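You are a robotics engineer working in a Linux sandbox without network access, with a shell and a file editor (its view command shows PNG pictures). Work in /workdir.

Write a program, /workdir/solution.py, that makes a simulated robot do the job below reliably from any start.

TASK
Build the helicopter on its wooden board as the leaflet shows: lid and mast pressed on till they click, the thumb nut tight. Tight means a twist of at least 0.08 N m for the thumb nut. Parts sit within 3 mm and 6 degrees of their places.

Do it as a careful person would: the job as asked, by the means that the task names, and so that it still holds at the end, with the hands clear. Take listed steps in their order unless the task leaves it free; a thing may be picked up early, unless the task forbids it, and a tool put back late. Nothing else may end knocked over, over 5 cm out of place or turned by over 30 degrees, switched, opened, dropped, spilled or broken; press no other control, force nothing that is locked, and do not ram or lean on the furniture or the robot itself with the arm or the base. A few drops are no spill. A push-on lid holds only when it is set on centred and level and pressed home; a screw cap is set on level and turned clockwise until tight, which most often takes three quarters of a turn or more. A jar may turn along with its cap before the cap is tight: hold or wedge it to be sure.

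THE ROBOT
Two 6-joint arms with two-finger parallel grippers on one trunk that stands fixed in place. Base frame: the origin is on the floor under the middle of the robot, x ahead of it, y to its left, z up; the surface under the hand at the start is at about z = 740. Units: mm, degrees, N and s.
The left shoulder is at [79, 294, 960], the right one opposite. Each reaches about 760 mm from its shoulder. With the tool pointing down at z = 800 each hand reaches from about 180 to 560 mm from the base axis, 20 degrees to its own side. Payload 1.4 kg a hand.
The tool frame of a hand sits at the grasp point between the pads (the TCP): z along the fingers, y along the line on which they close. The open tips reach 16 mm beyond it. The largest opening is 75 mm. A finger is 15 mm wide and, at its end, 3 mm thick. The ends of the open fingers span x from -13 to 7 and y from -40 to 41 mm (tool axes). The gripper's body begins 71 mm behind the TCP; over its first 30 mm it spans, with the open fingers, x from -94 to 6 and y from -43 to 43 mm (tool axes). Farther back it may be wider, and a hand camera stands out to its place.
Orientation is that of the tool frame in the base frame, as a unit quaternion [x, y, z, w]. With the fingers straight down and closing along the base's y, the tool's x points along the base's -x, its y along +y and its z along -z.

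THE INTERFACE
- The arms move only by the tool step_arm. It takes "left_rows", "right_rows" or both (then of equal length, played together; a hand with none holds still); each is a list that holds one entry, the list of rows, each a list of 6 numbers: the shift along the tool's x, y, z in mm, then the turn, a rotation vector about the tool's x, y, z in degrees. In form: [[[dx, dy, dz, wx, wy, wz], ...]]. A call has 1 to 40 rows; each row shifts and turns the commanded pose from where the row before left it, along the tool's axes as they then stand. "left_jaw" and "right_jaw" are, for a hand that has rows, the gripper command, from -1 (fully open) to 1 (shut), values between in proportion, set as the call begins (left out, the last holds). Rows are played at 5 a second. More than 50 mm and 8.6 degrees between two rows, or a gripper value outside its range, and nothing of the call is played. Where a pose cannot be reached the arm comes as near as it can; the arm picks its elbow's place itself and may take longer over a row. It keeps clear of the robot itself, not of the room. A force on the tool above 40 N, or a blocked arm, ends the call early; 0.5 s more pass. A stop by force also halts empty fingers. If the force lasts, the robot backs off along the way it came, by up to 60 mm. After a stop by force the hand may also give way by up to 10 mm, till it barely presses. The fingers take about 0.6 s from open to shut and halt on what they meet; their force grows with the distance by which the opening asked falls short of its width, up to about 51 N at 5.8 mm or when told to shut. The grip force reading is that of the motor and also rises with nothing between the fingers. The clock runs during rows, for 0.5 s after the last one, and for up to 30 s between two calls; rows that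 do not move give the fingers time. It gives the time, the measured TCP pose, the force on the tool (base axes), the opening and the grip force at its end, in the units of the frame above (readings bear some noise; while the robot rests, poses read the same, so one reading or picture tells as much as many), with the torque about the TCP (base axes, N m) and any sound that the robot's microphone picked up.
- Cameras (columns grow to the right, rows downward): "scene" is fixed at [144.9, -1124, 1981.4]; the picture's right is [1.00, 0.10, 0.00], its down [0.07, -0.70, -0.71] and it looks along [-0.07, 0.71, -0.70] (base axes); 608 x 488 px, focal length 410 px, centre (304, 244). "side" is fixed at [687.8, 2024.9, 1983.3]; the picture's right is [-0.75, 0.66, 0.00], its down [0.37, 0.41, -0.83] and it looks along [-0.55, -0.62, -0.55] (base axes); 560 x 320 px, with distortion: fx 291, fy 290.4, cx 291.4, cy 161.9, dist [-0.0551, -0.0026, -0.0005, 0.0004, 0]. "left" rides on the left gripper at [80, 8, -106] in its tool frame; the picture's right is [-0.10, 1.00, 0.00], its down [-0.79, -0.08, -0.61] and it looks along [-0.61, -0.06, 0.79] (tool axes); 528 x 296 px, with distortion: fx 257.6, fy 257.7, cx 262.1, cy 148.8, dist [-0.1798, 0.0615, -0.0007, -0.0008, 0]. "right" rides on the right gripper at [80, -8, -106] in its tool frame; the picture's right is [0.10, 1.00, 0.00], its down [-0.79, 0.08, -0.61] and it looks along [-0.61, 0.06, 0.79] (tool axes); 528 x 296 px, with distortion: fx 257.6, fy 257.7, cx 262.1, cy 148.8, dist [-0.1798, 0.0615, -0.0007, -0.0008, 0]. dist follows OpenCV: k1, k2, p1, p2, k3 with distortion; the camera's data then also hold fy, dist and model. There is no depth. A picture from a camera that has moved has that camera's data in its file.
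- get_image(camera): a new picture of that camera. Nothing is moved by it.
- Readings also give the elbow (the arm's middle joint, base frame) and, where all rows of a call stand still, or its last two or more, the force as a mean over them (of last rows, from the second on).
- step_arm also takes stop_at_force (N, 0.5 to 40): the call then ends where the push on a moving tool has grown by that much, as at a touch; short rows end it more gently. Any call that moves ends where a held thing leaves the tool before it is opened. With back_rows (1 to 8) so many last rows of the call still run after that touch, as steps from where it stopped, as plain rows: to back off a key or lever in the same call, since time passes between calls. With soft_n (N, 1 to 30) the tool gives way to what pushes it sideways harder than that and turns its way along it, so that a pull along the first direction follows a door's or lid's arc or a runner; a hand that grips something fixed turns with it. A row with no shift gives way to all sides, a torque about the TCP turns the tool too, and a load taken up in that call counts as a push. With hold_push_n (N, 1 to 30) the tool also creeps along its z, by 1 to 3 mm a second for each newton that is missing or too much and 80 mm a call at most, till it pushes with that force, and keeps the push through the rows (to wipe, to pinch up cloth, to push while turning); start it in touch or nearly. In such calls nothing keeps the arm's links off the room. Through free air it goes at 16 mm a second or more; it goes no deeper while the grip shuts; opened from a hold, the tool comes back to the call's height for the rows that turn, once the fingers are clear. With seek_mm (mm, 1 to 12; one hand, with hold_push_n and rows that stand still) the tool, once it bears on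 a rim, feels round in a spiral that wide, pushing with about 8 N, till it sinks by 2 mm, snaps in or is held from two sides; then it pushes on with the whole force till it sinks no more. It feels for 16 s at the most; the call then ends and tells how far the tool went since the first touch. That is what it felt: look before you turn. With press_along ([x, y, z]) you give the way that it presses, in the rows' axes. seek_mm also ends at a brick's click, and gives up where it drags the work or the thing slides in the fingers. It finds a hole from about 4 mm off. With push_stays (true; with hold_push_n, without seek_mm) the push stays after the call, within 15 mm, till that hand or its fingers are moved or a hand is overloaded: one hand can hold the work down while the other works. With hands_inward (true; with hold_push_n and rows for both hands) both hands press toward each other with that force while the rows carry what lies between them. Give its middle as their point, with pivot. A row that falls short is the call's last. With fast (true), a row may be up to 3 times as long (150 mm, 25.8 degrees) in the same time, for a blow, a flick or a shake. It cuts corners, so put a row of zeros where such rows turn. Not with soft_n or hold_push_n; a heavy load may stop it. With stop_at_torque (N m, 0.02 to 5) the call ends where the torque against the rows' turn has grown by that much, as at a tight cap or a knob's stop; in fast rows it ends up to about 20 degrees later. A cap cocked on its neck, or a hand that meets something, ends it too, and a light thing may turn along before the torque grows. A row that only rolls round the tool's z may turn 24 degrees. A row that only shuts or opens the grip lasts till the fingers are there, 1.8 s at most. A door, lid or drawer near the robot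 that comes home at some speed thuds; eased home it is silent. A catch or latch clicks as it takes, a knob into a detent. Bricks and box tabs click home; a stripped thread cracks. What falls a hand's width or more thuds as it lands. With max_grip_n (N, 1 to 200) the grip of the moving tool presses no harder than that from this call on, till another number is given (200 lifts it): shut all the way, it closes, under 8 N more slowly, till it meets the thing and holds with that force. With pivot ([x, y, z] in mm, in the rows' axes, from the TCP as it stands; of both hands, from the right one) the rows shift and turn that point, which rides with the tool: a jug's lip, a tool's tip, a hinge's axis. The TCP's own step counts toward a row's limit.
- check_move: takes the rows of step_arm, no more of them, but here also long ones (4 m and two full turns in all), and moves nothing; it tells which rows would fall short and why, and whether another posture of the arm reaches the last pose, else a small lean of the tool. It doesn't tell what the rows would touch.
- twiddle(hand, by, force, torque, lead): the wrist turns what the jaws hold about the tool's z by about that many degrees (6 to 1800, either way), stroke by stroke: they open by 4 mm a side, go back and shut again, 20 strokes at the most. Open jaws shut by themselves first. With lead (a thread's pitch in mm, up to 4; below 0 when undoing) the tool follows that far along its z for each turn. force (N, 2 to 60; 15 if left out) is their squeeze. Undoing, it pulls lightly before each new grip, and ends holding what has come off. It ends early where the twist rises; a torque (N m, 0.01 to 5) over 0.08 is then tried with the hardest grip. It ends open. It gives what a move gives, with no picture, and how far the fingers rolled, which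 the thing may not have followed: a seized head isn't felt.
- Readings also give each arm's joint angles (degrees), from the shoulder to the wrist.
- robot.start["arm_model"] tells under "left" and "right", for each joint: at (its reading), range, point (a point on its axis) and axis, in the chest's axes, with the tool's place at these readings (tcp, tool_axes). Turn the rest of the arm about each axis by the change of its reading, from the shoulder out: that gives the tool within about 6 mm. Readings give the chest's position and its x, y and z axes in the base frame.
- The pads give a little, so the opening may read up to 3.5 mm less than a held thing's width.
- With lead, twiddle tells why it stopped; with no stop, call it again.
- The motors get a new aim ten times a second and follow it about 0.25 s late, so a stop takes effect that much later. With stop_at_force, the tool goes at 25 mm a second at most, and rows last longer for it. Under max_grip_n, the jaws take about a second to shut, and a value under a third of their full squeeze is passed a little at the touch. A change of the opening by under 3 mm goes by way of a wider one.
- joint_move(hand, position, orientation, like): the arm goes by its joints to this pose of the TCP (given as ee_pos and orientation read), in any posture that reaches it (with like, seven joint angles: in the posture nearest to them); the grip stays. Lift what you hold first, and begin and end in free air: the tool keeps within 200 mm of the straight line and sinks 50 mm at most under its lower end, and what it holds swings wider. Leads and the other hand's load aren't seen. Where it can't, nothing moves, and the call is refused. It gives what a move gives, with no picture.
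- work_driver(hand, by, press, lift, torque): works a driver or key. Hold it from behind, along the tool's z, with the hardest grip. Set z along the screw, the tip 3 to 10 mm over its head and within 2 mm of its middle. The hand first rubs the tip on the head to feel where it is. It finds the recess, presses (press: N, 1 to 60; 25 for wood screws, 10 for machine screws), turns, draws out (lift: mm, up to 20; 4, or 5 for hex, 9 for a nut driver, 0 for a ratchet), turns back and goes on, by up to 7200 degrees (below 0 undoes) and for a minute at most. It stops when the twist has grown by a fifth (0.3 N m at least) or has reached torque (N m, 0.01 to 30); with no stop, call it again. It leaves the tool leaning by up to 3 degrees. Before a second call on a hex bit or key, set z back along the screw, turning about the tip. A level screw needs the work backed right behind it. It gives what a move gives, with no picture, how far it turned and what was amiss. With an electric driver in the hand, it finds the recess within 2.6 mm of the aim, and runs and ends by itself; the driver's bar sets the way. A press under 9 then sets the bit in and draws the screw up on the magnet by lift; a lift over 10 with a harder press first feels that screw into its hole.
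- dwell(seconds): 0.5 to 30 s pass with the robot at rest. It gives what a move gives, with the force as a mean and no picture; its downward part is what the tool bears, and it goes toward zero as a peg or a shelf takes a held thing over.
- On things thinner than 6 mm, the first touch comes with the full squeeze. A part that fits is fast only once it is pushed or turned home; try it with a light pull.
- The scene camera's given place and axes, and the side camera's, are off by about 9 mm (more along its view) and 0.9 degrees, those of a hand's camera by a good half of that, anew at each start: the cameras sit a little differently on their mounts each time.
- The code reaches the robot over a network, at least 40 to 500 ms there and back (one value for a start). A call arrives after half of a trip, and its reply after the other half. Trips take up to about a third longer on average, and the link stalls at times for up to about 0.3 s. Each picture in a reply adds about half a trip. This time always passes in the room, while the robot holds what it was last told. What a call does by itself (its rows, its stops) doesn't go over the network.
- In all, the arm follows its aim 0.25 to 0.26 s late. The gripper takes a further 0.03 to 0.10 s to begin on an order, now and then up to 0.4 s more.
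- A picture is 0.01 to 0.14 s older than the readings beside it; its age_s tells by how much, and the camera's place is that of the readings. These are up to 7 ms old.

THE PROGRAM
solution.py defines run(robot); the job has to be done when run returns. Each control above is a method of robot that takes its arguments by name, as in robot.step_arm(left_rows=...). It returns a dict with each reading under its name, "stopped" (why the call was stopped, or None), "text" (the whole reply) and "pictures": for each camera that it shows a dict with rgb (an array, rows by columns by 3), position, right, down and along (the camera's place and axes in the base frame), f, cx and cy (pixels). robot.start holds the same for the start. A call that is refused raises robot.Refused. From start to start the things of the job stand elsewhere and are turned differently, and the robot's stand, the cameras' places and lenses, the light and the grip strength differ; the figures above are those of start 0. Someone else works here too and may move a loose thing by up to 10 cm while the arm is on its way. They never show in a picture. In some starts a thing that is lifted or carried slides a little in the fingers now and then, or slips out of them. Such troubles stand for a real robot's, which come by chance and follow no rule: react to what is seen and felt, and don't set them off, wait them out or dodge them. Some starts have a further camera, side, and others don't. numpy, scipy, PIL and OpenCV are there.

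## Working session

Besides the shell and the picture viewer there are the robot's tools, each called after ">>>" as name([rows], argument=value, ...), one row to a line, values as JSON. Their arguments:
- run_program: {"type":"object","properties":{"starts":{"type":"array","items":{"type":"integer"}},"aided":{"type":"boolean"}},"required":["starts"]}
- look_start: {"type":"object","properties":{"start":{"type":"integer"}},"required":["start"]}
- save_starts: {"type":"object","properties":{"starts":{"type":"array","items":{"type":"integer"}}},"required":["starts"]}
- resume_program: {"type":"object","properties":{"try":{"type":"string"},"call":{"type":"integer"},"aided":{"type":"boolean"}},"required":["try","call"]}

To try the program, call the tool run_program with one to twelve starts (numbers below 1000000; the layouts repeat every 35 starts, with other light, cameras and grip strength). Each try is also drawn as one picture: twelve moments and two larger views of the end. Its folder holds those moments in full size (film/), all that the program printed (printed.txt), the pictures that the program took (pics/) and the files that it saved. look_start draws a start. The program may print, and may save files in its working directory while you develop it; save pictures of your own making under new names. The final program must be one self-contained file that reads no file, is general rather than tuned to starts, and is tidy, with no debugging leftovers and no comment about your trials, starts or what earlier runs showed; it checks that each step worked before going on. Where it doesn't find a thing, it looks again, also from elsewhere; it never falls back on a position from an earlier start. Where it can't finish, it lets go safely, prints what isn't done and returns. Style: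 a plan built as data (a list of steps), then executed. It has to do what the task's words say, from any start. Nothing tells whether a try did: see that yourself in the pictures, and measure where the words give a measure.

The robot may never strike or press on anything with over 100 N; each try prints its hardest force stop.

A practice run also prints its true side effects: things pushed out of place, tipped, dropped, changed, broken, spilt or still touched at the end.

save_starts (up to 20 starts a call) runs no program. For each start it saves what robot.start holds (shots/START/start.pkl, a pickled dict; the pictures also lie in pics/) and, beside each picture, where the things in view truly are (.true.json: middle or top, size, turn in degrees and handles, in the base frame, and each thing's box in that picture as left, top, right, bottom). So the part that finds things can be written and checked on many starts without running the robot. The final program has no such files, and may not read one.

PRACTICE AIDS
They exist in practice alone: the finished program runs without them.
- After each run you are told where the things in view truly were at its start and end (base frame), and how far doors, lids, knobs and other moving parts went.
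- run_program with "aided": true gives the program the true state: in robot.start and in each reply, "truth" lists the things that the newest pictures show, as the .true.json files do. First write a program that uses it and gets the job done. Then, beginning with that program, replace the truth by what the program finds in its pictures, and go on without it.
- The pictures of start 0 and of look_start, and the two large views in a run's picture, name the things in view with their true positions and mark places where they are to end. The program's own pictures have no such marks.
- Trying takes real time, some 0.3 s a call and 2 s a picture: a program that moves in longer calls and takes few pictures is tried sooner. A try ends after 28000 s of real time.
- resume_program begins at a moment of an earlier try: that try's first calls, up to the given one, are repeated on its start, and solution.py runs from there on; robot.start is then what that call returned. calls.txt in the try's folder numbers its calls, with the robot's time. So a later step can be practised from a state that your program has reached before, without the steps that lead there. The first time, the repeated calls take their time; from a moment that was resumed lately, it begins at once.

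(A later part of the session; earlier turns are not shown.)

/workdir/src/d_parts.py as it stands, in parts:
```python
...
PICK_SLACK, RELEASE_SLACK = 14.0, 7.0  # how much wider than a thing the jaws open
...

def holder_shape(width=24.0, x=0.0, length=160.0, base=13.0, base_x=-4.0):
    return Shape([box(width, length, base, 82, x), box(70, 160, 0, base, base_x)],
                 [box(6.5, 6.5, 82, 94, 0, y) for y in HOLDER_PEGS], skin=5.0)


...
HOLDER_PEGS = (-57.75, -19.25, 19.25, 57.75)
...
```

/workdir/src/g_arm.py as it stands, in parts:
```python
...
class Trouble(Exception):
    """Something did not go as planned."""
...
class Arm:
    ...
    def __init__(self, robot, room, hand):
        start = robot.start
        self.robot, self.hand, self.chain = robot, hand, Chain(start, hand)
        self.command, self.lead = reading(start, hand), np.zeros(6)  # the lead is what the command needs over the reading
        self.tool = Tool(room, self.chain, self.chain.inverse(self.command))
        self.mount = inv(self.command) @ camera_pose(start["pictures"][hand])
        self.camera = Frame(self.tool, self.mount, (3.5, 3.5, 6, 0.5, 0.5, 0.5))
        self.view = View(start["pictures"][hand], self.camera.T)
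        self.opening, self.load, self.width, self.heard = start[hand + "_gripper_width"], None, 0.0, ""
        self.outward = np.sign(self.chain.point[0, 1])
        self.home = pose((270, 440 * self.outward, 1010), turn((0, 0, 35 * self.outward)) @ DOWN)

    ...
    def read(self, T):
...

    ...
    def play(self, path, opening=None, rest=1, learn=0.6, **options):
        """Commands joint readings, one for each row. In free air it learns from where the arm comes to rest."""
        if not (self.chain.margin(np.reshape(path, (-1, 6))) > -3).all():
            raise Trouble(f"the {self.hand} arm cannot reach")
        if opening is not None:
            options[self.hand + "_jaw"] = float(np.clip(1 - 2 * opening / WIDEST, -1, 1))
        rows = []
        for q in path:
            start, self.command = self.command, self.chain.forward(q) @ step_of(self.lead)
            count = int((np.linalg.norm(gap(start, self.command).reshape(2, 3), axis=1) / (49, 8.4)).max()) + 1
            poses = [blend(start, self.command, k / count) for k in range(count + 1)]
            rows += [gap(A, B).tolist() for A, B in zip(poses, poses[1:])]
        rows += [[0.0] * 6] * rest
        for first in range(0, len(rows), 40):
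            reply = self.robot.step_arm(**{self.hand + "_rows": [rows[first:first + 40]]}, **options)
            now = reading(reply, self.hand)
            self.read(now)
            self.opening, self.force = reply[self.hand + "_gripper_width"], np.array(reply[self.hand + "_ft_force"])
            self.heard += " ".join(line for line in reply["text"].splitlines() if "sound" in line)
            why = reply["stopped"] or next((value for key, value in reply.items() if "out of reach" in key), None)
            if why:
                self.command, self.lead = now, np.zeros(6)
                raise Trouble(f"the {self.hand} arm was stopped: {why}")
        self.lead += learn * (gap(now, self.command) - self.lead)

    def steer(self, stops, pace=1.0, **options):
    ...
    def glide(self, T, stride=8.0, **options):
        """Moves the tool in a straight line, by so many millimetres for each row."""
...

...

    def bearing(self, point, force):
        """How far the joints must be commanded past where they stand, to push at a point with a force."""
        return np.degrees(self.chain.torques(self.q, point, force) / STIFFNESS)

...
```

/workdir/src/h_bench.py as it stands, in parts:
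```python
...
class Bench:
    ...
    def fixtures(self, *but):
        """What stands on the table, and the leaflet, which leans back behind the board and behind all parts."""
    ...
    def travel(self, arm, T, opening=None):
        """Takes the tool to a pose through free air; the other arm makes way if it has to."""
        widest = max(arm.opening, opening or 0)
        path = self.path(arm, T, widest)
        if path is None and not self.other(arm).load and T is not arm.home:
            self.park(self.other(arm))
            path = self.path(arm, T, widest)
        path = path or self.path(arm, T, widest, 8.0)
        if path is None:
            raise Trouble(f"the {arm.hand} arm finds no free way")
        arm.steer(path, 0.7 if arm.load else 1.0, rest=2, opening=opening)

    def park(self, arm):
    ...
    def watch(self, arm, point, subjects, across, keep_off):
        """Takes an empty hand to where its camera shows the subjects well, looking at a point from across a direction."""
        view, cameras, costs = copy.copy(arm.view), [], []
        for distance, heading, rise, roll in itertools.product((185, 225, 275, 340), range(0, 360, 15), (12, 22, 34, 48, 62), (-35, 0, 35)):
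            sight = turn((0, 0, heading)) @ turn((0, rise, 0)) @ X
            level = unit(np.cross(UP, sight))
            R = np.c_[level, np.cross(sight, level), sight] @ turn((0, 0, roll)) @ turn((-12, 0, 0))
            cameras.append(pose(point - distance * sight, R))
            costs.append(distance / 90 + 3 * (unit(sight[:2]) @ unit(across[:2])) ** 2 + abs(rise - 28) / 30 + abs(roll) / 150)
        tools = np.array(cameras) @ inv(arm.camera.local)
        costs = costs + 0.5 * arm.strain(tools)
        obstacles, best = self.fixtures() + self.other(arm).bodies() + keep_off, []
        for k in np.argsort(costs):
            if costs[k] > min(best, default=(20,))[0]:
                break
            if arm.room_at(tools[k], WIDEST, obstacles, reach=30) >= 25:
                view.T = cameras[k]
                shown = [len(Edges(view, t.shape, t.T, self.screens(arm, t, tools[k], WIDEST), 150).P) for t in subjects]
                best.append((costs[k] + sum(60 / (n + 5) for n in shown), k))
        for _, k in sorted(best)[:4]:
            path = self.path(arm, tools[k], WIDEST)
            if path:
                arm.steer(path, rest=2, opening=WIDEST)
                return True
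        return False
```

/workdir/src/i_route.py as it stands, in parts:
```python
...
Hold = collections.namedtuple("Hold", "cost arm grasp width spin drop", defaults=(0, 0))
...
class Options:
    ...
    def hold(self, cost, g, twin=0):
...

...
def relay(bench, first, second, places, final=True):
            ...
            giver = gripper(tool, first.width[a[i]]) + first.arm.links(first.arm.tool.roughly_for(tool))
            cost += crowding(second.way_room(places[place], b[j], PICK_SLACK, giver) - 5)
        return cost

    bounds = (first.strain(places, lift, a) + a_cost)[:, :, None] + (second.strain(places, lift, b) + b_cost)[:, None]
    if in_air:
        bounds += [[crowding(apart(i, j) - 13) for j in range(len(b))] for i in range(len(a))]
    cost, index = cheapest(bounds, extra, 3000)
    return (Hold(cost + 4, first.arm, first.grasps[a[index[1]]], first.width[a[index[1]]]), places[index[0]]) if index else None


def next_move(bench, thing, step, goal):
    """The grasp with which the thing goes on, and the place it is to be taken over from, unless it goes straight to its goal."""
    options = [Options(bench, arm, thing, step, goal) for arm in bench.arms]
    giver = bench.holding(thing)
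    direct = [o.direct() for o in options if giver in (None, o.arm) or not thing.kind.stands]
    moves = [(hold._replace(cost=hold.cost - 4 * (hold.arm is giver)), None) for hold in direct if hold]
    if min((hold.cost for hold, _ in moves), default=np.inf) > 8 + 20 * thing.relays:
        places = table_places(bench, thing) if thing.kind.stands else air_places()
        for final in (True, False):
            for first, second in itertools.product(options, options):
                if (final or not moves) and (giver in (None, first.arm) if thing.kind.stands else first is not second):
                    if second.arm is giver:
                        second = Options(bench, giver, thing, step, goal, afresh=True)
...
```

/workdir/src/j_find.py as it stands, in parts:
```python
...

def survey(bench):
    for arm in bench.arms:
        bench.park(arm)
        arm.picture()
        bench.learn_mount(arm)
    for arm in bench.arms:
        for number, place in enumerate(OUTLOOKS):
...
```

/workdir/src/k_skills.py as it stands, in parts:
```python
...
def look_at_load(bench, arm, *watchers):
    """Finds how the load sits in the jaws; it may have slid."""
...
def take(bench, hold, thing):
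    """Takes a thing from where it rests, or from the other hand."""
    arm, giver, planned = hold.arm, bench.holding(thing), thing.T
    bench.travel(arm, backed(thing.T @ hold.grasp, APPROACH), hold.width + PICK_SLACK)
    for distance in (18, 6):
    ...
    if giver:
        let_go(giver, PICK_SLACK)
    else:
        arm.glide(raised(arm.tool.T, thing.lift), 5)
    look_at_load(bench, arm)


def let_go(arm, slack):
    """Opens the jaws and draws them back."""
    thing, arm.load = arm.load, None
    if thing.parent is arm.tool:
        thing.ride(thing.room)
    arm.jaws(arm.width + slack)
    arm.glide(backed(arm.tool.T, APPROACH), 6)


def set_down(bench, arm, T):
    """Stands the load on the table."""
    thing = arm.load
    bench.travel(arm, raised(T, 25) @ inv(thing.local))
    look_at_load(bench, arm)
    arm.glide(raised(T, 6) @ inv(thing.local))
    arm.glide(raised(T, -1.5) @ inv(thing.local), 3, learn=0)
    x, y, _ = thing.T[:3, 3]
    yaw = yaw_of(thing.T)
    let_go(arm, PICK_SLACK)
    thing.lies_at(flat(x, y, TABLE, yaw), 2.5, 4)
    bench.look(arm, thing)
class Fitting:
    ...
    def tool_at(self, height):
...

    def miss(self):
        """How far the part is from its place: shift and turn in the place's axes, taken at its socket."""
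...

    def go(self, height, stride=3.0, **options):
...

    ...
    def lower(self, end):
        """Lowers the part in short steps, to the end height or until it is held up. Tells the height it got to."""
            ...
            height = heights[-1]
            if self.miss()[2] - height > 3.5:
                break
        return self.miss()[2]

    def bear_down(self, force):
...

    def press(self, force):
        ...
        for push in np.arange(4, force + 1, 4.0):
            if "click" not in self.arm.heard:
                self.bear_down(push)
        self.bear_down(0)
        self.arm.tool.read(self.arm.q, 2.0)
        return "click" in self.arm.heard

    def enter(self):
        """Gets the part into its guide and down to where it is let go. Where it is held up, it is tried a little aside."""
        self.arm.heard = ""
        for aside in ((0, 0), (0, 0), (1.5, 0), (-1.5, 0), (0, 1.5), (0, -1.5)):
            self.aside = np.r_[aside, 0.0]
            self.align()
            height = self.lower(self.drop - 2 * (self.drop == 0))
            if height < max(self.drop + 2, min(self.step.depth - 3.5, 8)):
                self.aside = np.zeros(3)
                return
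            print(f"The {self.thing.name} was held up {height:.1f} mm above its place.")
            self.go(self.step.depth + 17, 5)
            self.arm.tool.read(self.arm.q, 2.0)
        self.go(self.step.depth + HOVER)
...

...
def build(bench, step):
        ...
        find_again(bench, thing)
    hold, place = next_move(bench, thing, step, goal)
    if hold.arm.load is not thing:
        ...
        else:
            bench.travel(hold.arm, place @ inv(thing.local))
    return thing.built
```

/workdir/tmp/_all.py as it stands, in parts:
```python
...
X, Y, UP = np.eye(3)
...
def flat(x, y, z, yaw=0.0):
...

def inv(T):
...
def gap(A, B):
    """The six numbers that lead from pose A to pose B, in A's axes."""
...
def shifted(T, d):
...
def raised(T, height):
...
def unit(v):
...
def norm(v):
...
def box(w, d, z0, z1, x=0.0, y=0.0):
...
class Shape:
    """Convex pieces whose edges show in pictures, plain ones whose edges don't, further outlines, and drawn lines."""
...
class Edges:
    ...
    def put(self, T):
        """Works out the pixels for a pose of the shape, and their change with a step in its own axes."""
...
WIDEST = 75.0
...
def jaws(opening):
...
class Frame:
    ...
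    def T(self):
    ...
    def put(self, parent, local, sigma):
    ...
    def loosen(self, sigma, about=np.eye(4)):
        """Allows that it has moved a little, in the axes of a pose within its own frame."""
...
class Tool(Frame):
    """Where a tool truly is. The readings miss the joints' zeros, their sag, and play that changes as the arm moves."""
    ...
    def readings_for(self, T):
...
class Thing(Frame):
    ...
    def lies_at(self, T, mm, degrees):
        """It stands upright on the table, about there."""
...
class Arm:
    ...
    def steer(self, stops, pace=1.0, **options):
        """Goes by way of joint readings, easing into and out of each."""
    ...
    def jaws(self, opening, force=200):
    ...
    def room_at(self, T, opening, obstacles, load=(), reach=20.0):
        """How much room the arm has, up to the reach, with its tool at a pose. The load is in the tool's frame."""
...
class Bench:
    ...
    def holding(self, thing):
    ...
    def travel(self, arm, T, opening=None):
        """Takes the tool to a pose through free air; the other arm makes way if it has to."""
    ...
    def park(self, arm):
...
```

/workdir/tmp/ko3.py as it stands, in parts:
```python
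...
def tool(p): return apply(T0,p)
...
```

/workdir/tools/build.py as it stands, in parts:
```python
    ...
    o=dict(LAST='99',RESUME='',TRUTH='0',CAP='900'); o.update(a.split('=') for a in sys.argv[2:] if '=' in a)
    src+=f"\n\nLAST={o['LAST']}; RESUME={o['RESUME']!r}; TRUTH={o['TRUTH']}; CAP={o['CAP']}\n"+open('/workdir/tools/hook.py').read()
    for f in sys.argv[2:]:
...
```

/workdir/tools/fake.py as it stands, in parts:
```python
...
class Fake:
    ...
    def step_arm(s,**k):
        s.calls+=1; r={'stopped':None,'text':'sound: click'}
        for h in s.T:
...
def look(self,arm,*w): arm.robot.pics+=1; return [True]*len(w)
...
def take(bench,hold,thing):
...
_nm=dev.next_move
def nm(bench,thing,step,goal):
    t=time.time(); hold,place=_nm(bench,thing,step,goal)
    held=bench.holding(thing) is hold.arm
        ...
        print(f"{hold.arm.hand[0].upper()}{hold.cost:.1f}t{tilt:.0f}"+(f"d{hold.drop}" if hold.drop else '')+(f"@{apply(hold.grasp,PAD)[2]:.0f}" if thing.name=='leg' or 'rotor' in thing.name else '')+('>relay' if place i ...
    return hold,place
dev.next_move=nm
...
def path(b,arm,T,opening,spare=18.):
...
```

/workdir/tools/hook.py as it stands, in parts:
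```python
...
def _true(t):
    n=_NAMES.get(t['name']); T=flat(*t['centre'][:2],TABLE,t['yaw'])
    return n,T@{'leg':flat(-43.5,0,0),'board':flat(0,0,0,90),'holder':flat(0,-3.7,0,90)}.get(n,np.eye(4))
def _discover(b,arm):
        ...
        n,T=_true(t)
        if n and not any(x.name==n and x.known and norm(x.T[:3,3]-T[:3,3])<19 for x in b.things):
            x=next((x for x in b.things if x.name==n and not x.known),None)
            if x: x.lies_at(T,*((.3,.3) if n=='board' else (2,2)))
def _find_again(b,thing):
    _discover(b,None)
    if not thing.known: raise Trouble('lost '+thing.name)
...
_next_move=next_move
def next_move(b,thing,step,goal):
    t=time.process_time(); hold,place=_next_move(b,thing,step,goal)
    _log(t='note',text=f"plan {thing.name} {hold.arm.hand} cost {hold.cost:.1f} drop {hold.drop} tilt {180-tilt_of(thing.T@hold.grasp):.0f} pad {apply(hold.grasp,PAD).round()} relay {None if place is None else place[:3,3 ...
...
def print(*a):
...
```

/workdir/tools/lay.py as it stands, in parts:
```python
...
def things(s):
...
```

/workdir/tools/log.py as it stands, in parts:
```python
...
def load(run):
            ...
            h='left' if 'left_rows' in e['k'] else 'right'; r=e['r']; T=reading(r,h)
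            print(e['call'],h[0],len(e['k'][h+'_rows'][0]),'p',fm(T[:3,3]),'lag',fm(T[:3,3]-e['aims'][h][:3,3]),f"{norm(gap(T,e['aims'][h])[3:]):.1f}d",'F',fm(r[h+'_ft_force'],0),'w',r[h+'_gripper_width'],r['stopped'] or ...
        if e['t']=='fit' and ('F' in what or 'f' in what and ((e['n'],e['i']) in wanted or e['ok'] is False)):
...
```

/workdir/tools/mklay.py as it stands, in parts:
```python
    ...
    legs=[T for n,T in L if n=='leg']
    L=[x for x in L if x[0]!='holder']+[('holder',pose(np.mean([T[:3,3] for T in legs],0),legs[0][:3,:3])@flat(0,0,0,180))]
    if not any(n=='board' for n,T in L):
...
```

View /workdir/tmp/m.png

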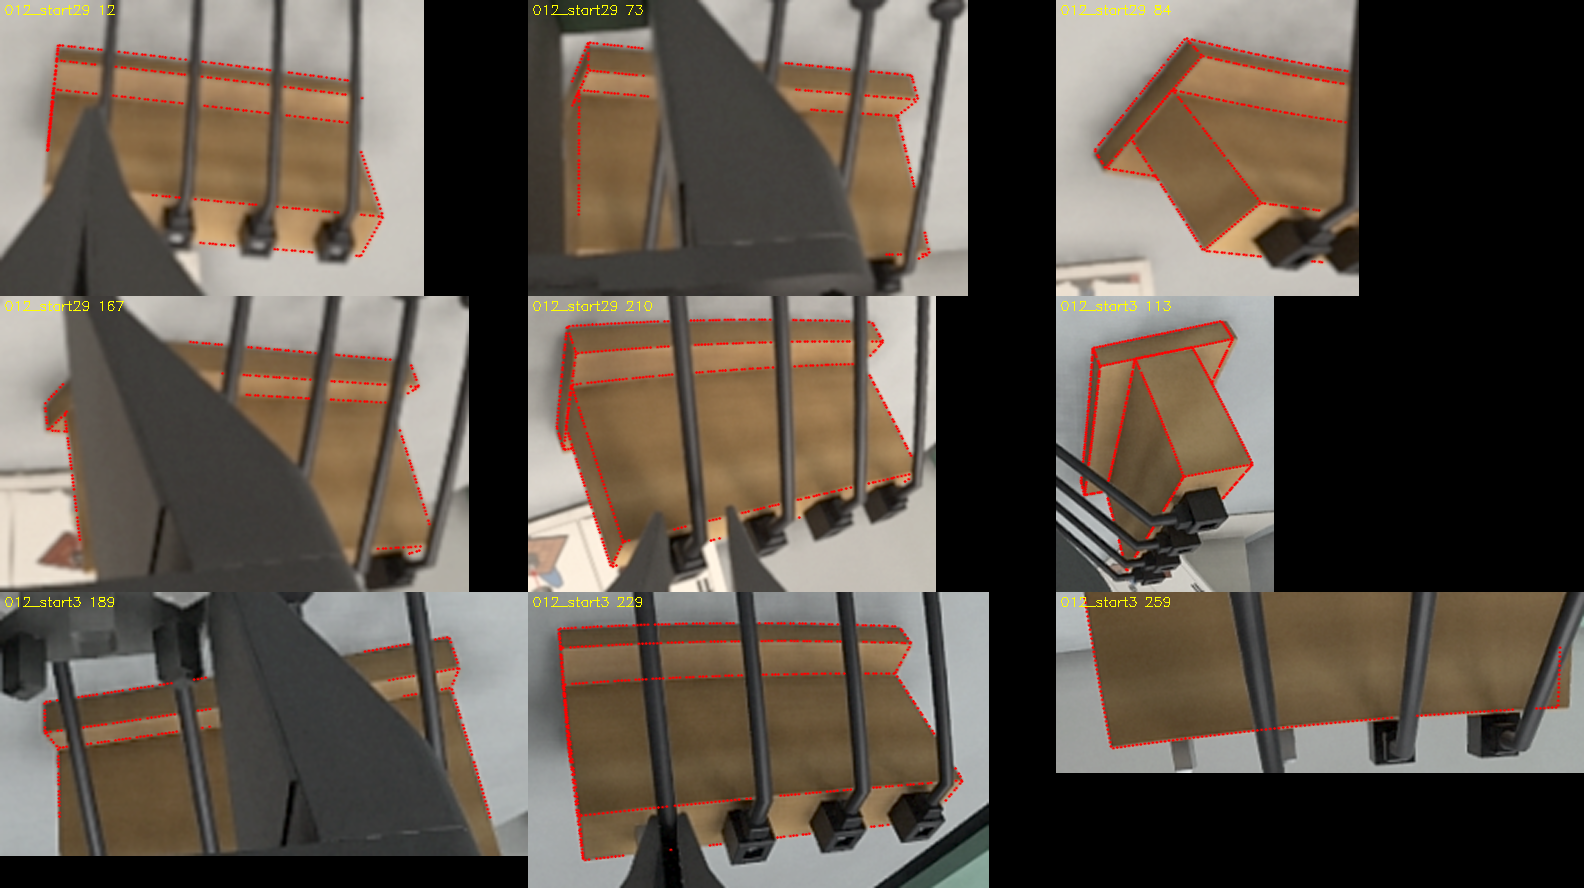

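```bash
cd /workdir; python - <<'E'
import re
def sub(f,a,b,n=1):
    s=open(f).read(); assert s.count(a)>=1,(f,a); open(f,'w').write(s.replace(a,b) if n==0 else s.replace(a,b,n))
sub('src/d_parts.py','''def holder_shape(width=24.0, x=0.0, length=160.0, base=13.0, base_x=-4.0):
    return Shape([box(width, length, base, 82, x), box(70, 160, 0, base, base_x)],''','''def holder_shape(base=13.3):
    return Shape([box(30, 160, base, 82, -3.4), box(68.5, 160, 0, base, -4.2)],''')
sub('tools/hook.py',"'holder':flat(0,-3.7,0,90)","'holder':flat(0,-3.7,0,-90)")
sub('tools/hook.py',"""        if n and not any(""","""        if n and n!='leg' and not any(""")
sub('tools/hook.py',"""            if x: x.lies_at(T,*((.3,.3) if n=='board' else (2,2)))""","""            if x:
                x.lies_at(T,*((.3,.3) if n=='board' else (2,2)))
                if n=='holder': hang_legs(b)""")
sub('tools/mklay.py',"@flat(0,0,0,180))]",")]")
sub('src/j_find.py','def survey(bench):','''def hang_legs(bench):
    for leg, y in zip(bench.things[-4:], HOLDER_PEGS):
        leg.put(bench.holder, flat(0, y, 0), (0.4, 0.4, 0.2, 0.5, 0.3, 1.5))
        leg.known = True


def survey(bench):''')

# arm
sub('src/g_arm.py','''            self.heard += " ".join(line for line in reply["text"].splitlines() if "sound" in line)
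''','''            self.heard += str(reply.get("heard", ""))
''')
sub('src/g_arm.py','''                self.command, self.lead = now, np.zeros(6)
                raise Trouble(f"the {self.hand} arm was stopped: {why}")
        self.lead += learn * (gap(now, self.command) - self.lead)
''','''                self.command, self.lead, self.in_step = now, np.zeros(6), False
                raise Trouble(f"the {self.hand} arm was stopped: {why}")
        lag = gap(now, self.command)
        if learn and not self.in_step:
            self.command, self.in_step = now, norm(self.force) < 8
        elif learn and (norm(lag[:3]) > 12 or norm(lag[3:]) > 4):
            self.in_step = False
            raise Trouble(f"the {self.hand} arm is held back by {norm(lag[:3]):.0f} mm")
        else:
            self.lead += learn * (lag - self.lead)
''')
sub('src/g_arm.py','''        self.tool = Tool(room''','''        self.in_step = True  # whether the robot's own commanded pose is known to be this one
        self.tool = Tool(room''')
sub('src/g_arm.py','''    def bearing(self''','''    def wiggle(self, start, rise, sway=2.2):
        """Moves up or down from a pose while swaying to all sides, so that a part on a peg or rod does not bind."""
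        lean = start[:3, 2] * (1, 1, 0)
        forth = unit(lean + 0.01 * X)
        sways = [s * sway * way for way in (forth, np.cross(UP, forth)) for s in (1, 0, -1, 0)]
        count = 4 * int(np.ceil(max(abs(rise) / 6, 2)))
        shifts = [rise * (k + 1) / count * UP + np.sign(rise) * 2 * lean + sways[k % 8] for k in range(count)]
        self.play([self.tool.readings_for(shifted(start, d)) for d in shifts], learn=0)

    def bearing(self''')

# route
sub('src/i_route.py','''    return (Hold(cost + 4, first.arm, first.grasps[a[index[1]]], first.width[a[index[1]]]), places[index[0]]) if index else None''',
'''    if index:
        place, i, j = index
        holds = [Hold(cost + 4, o.arm, o.grasps[g], o.width[g]) for o, g in ((first, a[i]), (second, b[j]))]
        return holds[0], places[place], holds[1]''')
sub('src/i_route.py','''"""The grasp with which the thing goes on, and the place it is to be taken over from, unless it goes straight to its goal."""''','''"""The grasp with which the thing goes on; unless it goes straight to its goal, also where and how it is taken over."""''')
sub('src/i_route.py','''(hold.arm is giver)), None) for hold''','''(hold.arm is giver)), None, None) for hold''')
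sub('src/i_route.py','''for hold, _ in moves''','''for hold, *_ in moves''')
sub('tools/hook.py','hold,place=_next_move(b,thing,step,goal)','hold,place,after=_next_move(b,thing,step,goal)')
sub('tools/hook.py','    return hold,place','    return hold,place,after')
sub('tools/fake.py','hold,place=_nm(','hold,place,after=_nm(')
sub('tools/fake.py','    return hold,place','    return hold,place,after')
sub('tools/fake.py',"'text':'sound: click'","'heard':'snap'")
sub('tools/log.py',"*[l[:120] for l in r['text'].splitlines() if 'sound' in l or 'reach' in l or 'click' in l]","r.get('heard',''),*[l[:120] for l in r['text'].splitlines() if 'reach' in l]")

# skills
sub('src/k_skills.py','''    arm, giver, planned = hold.arm, bench.holding(thing), thing.T
''','''    arm, giver, planned, on_peg = hold.arm, bench.holding(thing), thing.T, thing.parent is bench.holder
''')
sub('src/k_skills.py','''        let_go(giver, PICK_SLACK)
    else:
        arm.glide(raised(arm.tool.T, thing.lift), 5)
    look_at_load(bench, arm)
''','''        let_go(giver, PICK_SLACK)
    elif on_peg:
        draw_off(bench, arm)
    else:
        arm.glide(raised(arm.tool.T, thing.lift), 5)
    look_at_load(bench, arm)


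def draw_off(bench, arm):
    """Draws a leg off its peg. If the holder comes along, it is set down again and let go."""
    leg, holder, start = arm.load, bench.holder, arm.tool.T
    on_holder = inv(holder.T) @ leg.T
    arm.wiggle(start, 20)
    for _ in range(2):
        holder.loosen((0.7, 0.7, 0, 0, 0, 0.5))
        if bench.look(arm, holder)[0] is not False and arm.tool.T[2, 3] - start[2, 3] > 14:
            arm.glide(raised(start, leg.lift), 5)
            return
        arm.wiggle(raised(start, 20), 0.1, 4)
    arm.glide(start, 3, learn=0)
    let_go(arm, PICK_SLACK)
    leg.put(holder, on_holder, (0.4, 0.4, 0.3, 0.5, 0.5, 1.5))
    holder.loosen((5, 5, 0, 0, 0, 4))
    bench.look(arm, holder)
    raise Trouble("the leg did not come off its peg")
''')
sub('src/k_skills.py','''            if self.miss()[2] - height > 3.5:
                break
        return self.miss()[2]
''','''            if self.miss()[2] - height > 4.5:
                break
        return self.miss()[2]
''')
sub('src/k_skills.py','''            if "click" not in self.arm.heard:
                self.bear_down(push)''','''            if "snap" not in self.arm.heard:
                self.bear_down(push)''')
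sub('src/k_skills.py','''        return "click" in self.arm.heard''','''        return "snap" in self.arm.heard''')
sub('src/k_skills.py','''            height = self.lower(self.drop - 2 * (self.drop == 0))
            if height < max(self.drop + 2, min(self.step.depth - 3.5, 8)):
                self.aside = np.zeros(3)
                return
            print(f"The {self.thing.name} was held up {height:.1f} mm above its place.")
            self.go(self.step.depth + 17, 5)
''','''            height = self.lower(end)
            while end + 5 < height < depth - 4:
                self.arm.wiggle(self.tool_at(height - 2), max(end + 2 - height, -12))
                before, height = height, self.miss()[2]
                if height > before - 3:
                    break
            if height < min(depth - 3.5, max(end + 5, self.step.drop + 4)):
                self.aside = np.zeros(3)
                return
            print(f"The {self.thing.name} was held up {height:.1f} mm above its place.")
            if height < depth - 2:
                self.arm.wiggle(self.tool_at(height), depth + 3 - height)
            self.go(depth + 17, 5)
''')
sub('src/k_skills.py','''        self.arm.heard = ""
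        for aside''','''        self.arm.heard, depth, end = "", self.step.depth, self.drop or -2
        for aside''')
sub('src/k_skills.py','''    hold, place = next_move(''','''    hold, place, takeover = next_move(''')
sub('src/k_skills.py','''            bench.travel(hold.arm, place @ inv(thing.local))
''','''            bench.travel(hold.arm, place @ inv(thing.local))
            take(bench, takeover, thing)
''')
sub('src/l_main.py','''        bench.park(arm)''','''        try:
            bench.park(arm)
        except Trouble as trouble:
            print(f"Trouble: {trouble}.")''')
E
export OMP_NUM_THREADS=1 OPENBLAS_NUM_THREADS=1; python - <<'E'
import sys; sys.path.insert(0,'/workdir/tools')
from dev import *
L=pickle.load(open('/workdir/tmp/lay.pkl','rb'))
for s in L: L[s]=[(n,T@flat(0,0,0,180) if n=='holder' else T) for n,T in L[s]]
pickle.dump(L,open('/workdir/tmp/lay.pkl','wb'))
for s in L: print(s,[T[:2,3].round().tolist() for n,T in L[s] if n=='board'],end='; ')
E
python tools/build.py dev TRUTH=1 LAST=14
(nohup python tools/fake.py $(seq 0 17) > tmp/dry_a.txt 2>&1 &); (nohup python tools/fake.py $(seq 18 34) > tmp/dry_b.txt 2>&1 &); sleep 100; cat tmp/dry_a.txt tmp/dry_b.txt
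```

```text
0 [[465.0, -20.0]]; 1 [[415.0, -70.0]]; 2 [[365.0, -120.0]]; 3 [[465.0, -20.0]]; 4 [[515.0, -20.0]]; 5 [[465.0, -70.0]]; 6 [[465.0, -70.0]]; 7 [[415.0, -70.0]]; 8 [[415.0, -20.0]]; 9 [[365.0, -170.0]]; 10 [[365.0, -170.0]]; 11 [[415.0, -20.0]]; 12 [[515.0, -170.0]]; 13 [[465.0, -70.0]]; 14 [[365.0, -70.0]]; 15 [[465.0, -120.0]]; 16 [[415.0, -70.0]]; 17 [[465.0, -120.0]]; 18 [[465.0, -120.0]]; 19 [[365.0, -70.0]]; 20 [[515.0, -170.0]]; 21 [[415.0, -20.0]]; 22 [[465.0, -120.0]]; 23 [[415.0, -70.0]]; 24 [[465.0, -120.0]]; 25 [[415.0, -20.0]]; 26 [[465.0, 30.0]]; 27 [[415.0, -20.0]]; 28 [[415.0, -170.0]]; 29 [[515.0, 30.0]]; 30 [[465.0, -20.0]]; 31 [[415.0, -20.0]]; 32 [[515.0, -20.0]]; 33 [[465.0, -170.0]]; 34 [[415.0, -20.0]]; 1741 lines

#0 board [465. -20.] | fuse L0.1t18 | cell L1.5t18d16 | cell L1.6t24d16 | lid L1.4t18 | leg L3.2t26@82 | leg L9.9t72@82>relay | leg L2.0t18d6@92 | leg L2.5t26@82 | mast R0.3t24 | red  R2.8t42d6@10 | spac R2.3t30d6 | blue R2.0t30@10 | spac R2.3t30d6 | pane R0.5t30 | nut R2.0t30 calls 316 rows 2136 pics 170 cpu 33

#1 board [415. -70.] | fuse L0.5t18 | cell R1.3t6d12 | cell R2.4t42d16 | lid L1.3t18 | leg L2.8t26@82 | leg R7.4t45@27 | leg L2.0t18d6@92 | leg L2.5t26@82 | mast R0.1t18 | red  R2.8t42d6@10 | spac R2.0t18d6[5s] | blue R1.7t24@10 | spac L2.3t30d6 
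   nopath left [ 327.   19. 1047.] ([], 'margin 47') -> [ 218. -188.  798.] (['jaws-trunk -1', 'hous-trunk 5'], 'margin 30')
FAIL the left arm finds no free way | pane R0.3t24 | nut R1.6t18 calls 290 rows 1999 pics 154 cpu 37

#2 board [ 365. -120.] | fuse R0.1t12 | cell R1.1t0d12 | cell L2.4t18d16 | lid L1.3t18 | leg L2.7t26@82 | leg R3.5t31@82 | leg L2.0t18d6@92 | leg R2.7t31@82 | mast R0.1t12 | red  R2.2t18d3@10 
#18 board [ 465. -120.] | fuse R0.1t12 | cell R1.4t12d16 | cell L2.1t42d16 | lid L2.6t36 | leg L3.3t45@82 | leg L9.1t72@82>relay | leg L2.4t24d6@92 | leg R4.7t53@67 | mast R0.1t18 | red  R2.8t42@19 | spac R2.1t24d6 | blue R1.7t24@11 | spac R2.1t24d6 | pane R0.3t24 | nut R1.7t24 calls 318 rows 2229 pics 170 cpu 39

#19 board [365. -70.] | fuse R0.3t12 | cell L1.5t18d16 | cell L1.5t18d16 | lid R1.9t12 | leg L2.3t6d3@92 | leg L6.1t35@82 | leg L2.0t18d6@92 | leg L2.5t26@82 | mast R0.2t12 
   nopath right [ 385. -217.  912.] ([], 'margin 6') -> [ 204. -266.  872.] (['jaws-trunk -0'], 'margin 24')
FAIL the right arm finds no free way | red  R2.3t18d3@10 | spac R2.1t18d3 | blue R1.5t18@10 | spac R1.8t18d6[8s] | pane R0.2t18 | nut R2.1t18 calls 290 rows 2029 pics 154 cpu 36

#20 board [ 515. -170.] | fuse R0.8t42 | cell R1.4t12d16 | cell R1.8t18d16 | lid R0.6t0 | leg L9.2t72@82>relay | leg L10.5t66@82>relay | leg L2.9t42d6@92 | leg R2.9t43@82 | mast R0.3t18 | red  R2.8t36@19 
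```

```bash
cd /workdir; python - <<'E'
def sub(f,a,b,n=1):
    s=open(f).read(); assert s.count(a)>=1,(f,a); open(f,'w').write(s.replace(a,b) if n==0 else s.replace(a,b,n))
sub('src/h_bench.py','''        widest = max(arm.opening, opening or 0)
        path = self.path(arm, T, widest)
''','''        width = arm.opening if opening is None else opening
        path = self.path(arm, T, width)
''')
sub('src/h_bench.py','self.path(arm, T, widest','self.path(arm, T, width',0)
sub('src/h_bench.py','''        arm.steer(path, 0.7 if arm.load else 1.0, rest=2, opening=opening)
''','''        self.follow(arm, path, opening)

    def follow(self, arm, path, opening):
        """Goes along a path. The jaws move on the way, or at its end if they have no room where it begins."""
        cramped = opening is not None and arm.room_at(arm.tool.T, max(opening, arm.opening), self.fixtures(), reach=4) < 4
        arm.steer(path, 0.7 if arm.load else 1.0, rest=2, opening=None if cramped else opening)
        if cramped:
            arm.jaws(opening)
''')
sub('src/h_bench.py','arm.steer(path, rest=2, opening=WIDEST)','self.follow(arm, path, WIDEST)')
E
python tools/build.py dev TRUTH=1 LAST=14
```

```text
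1748 lines
```

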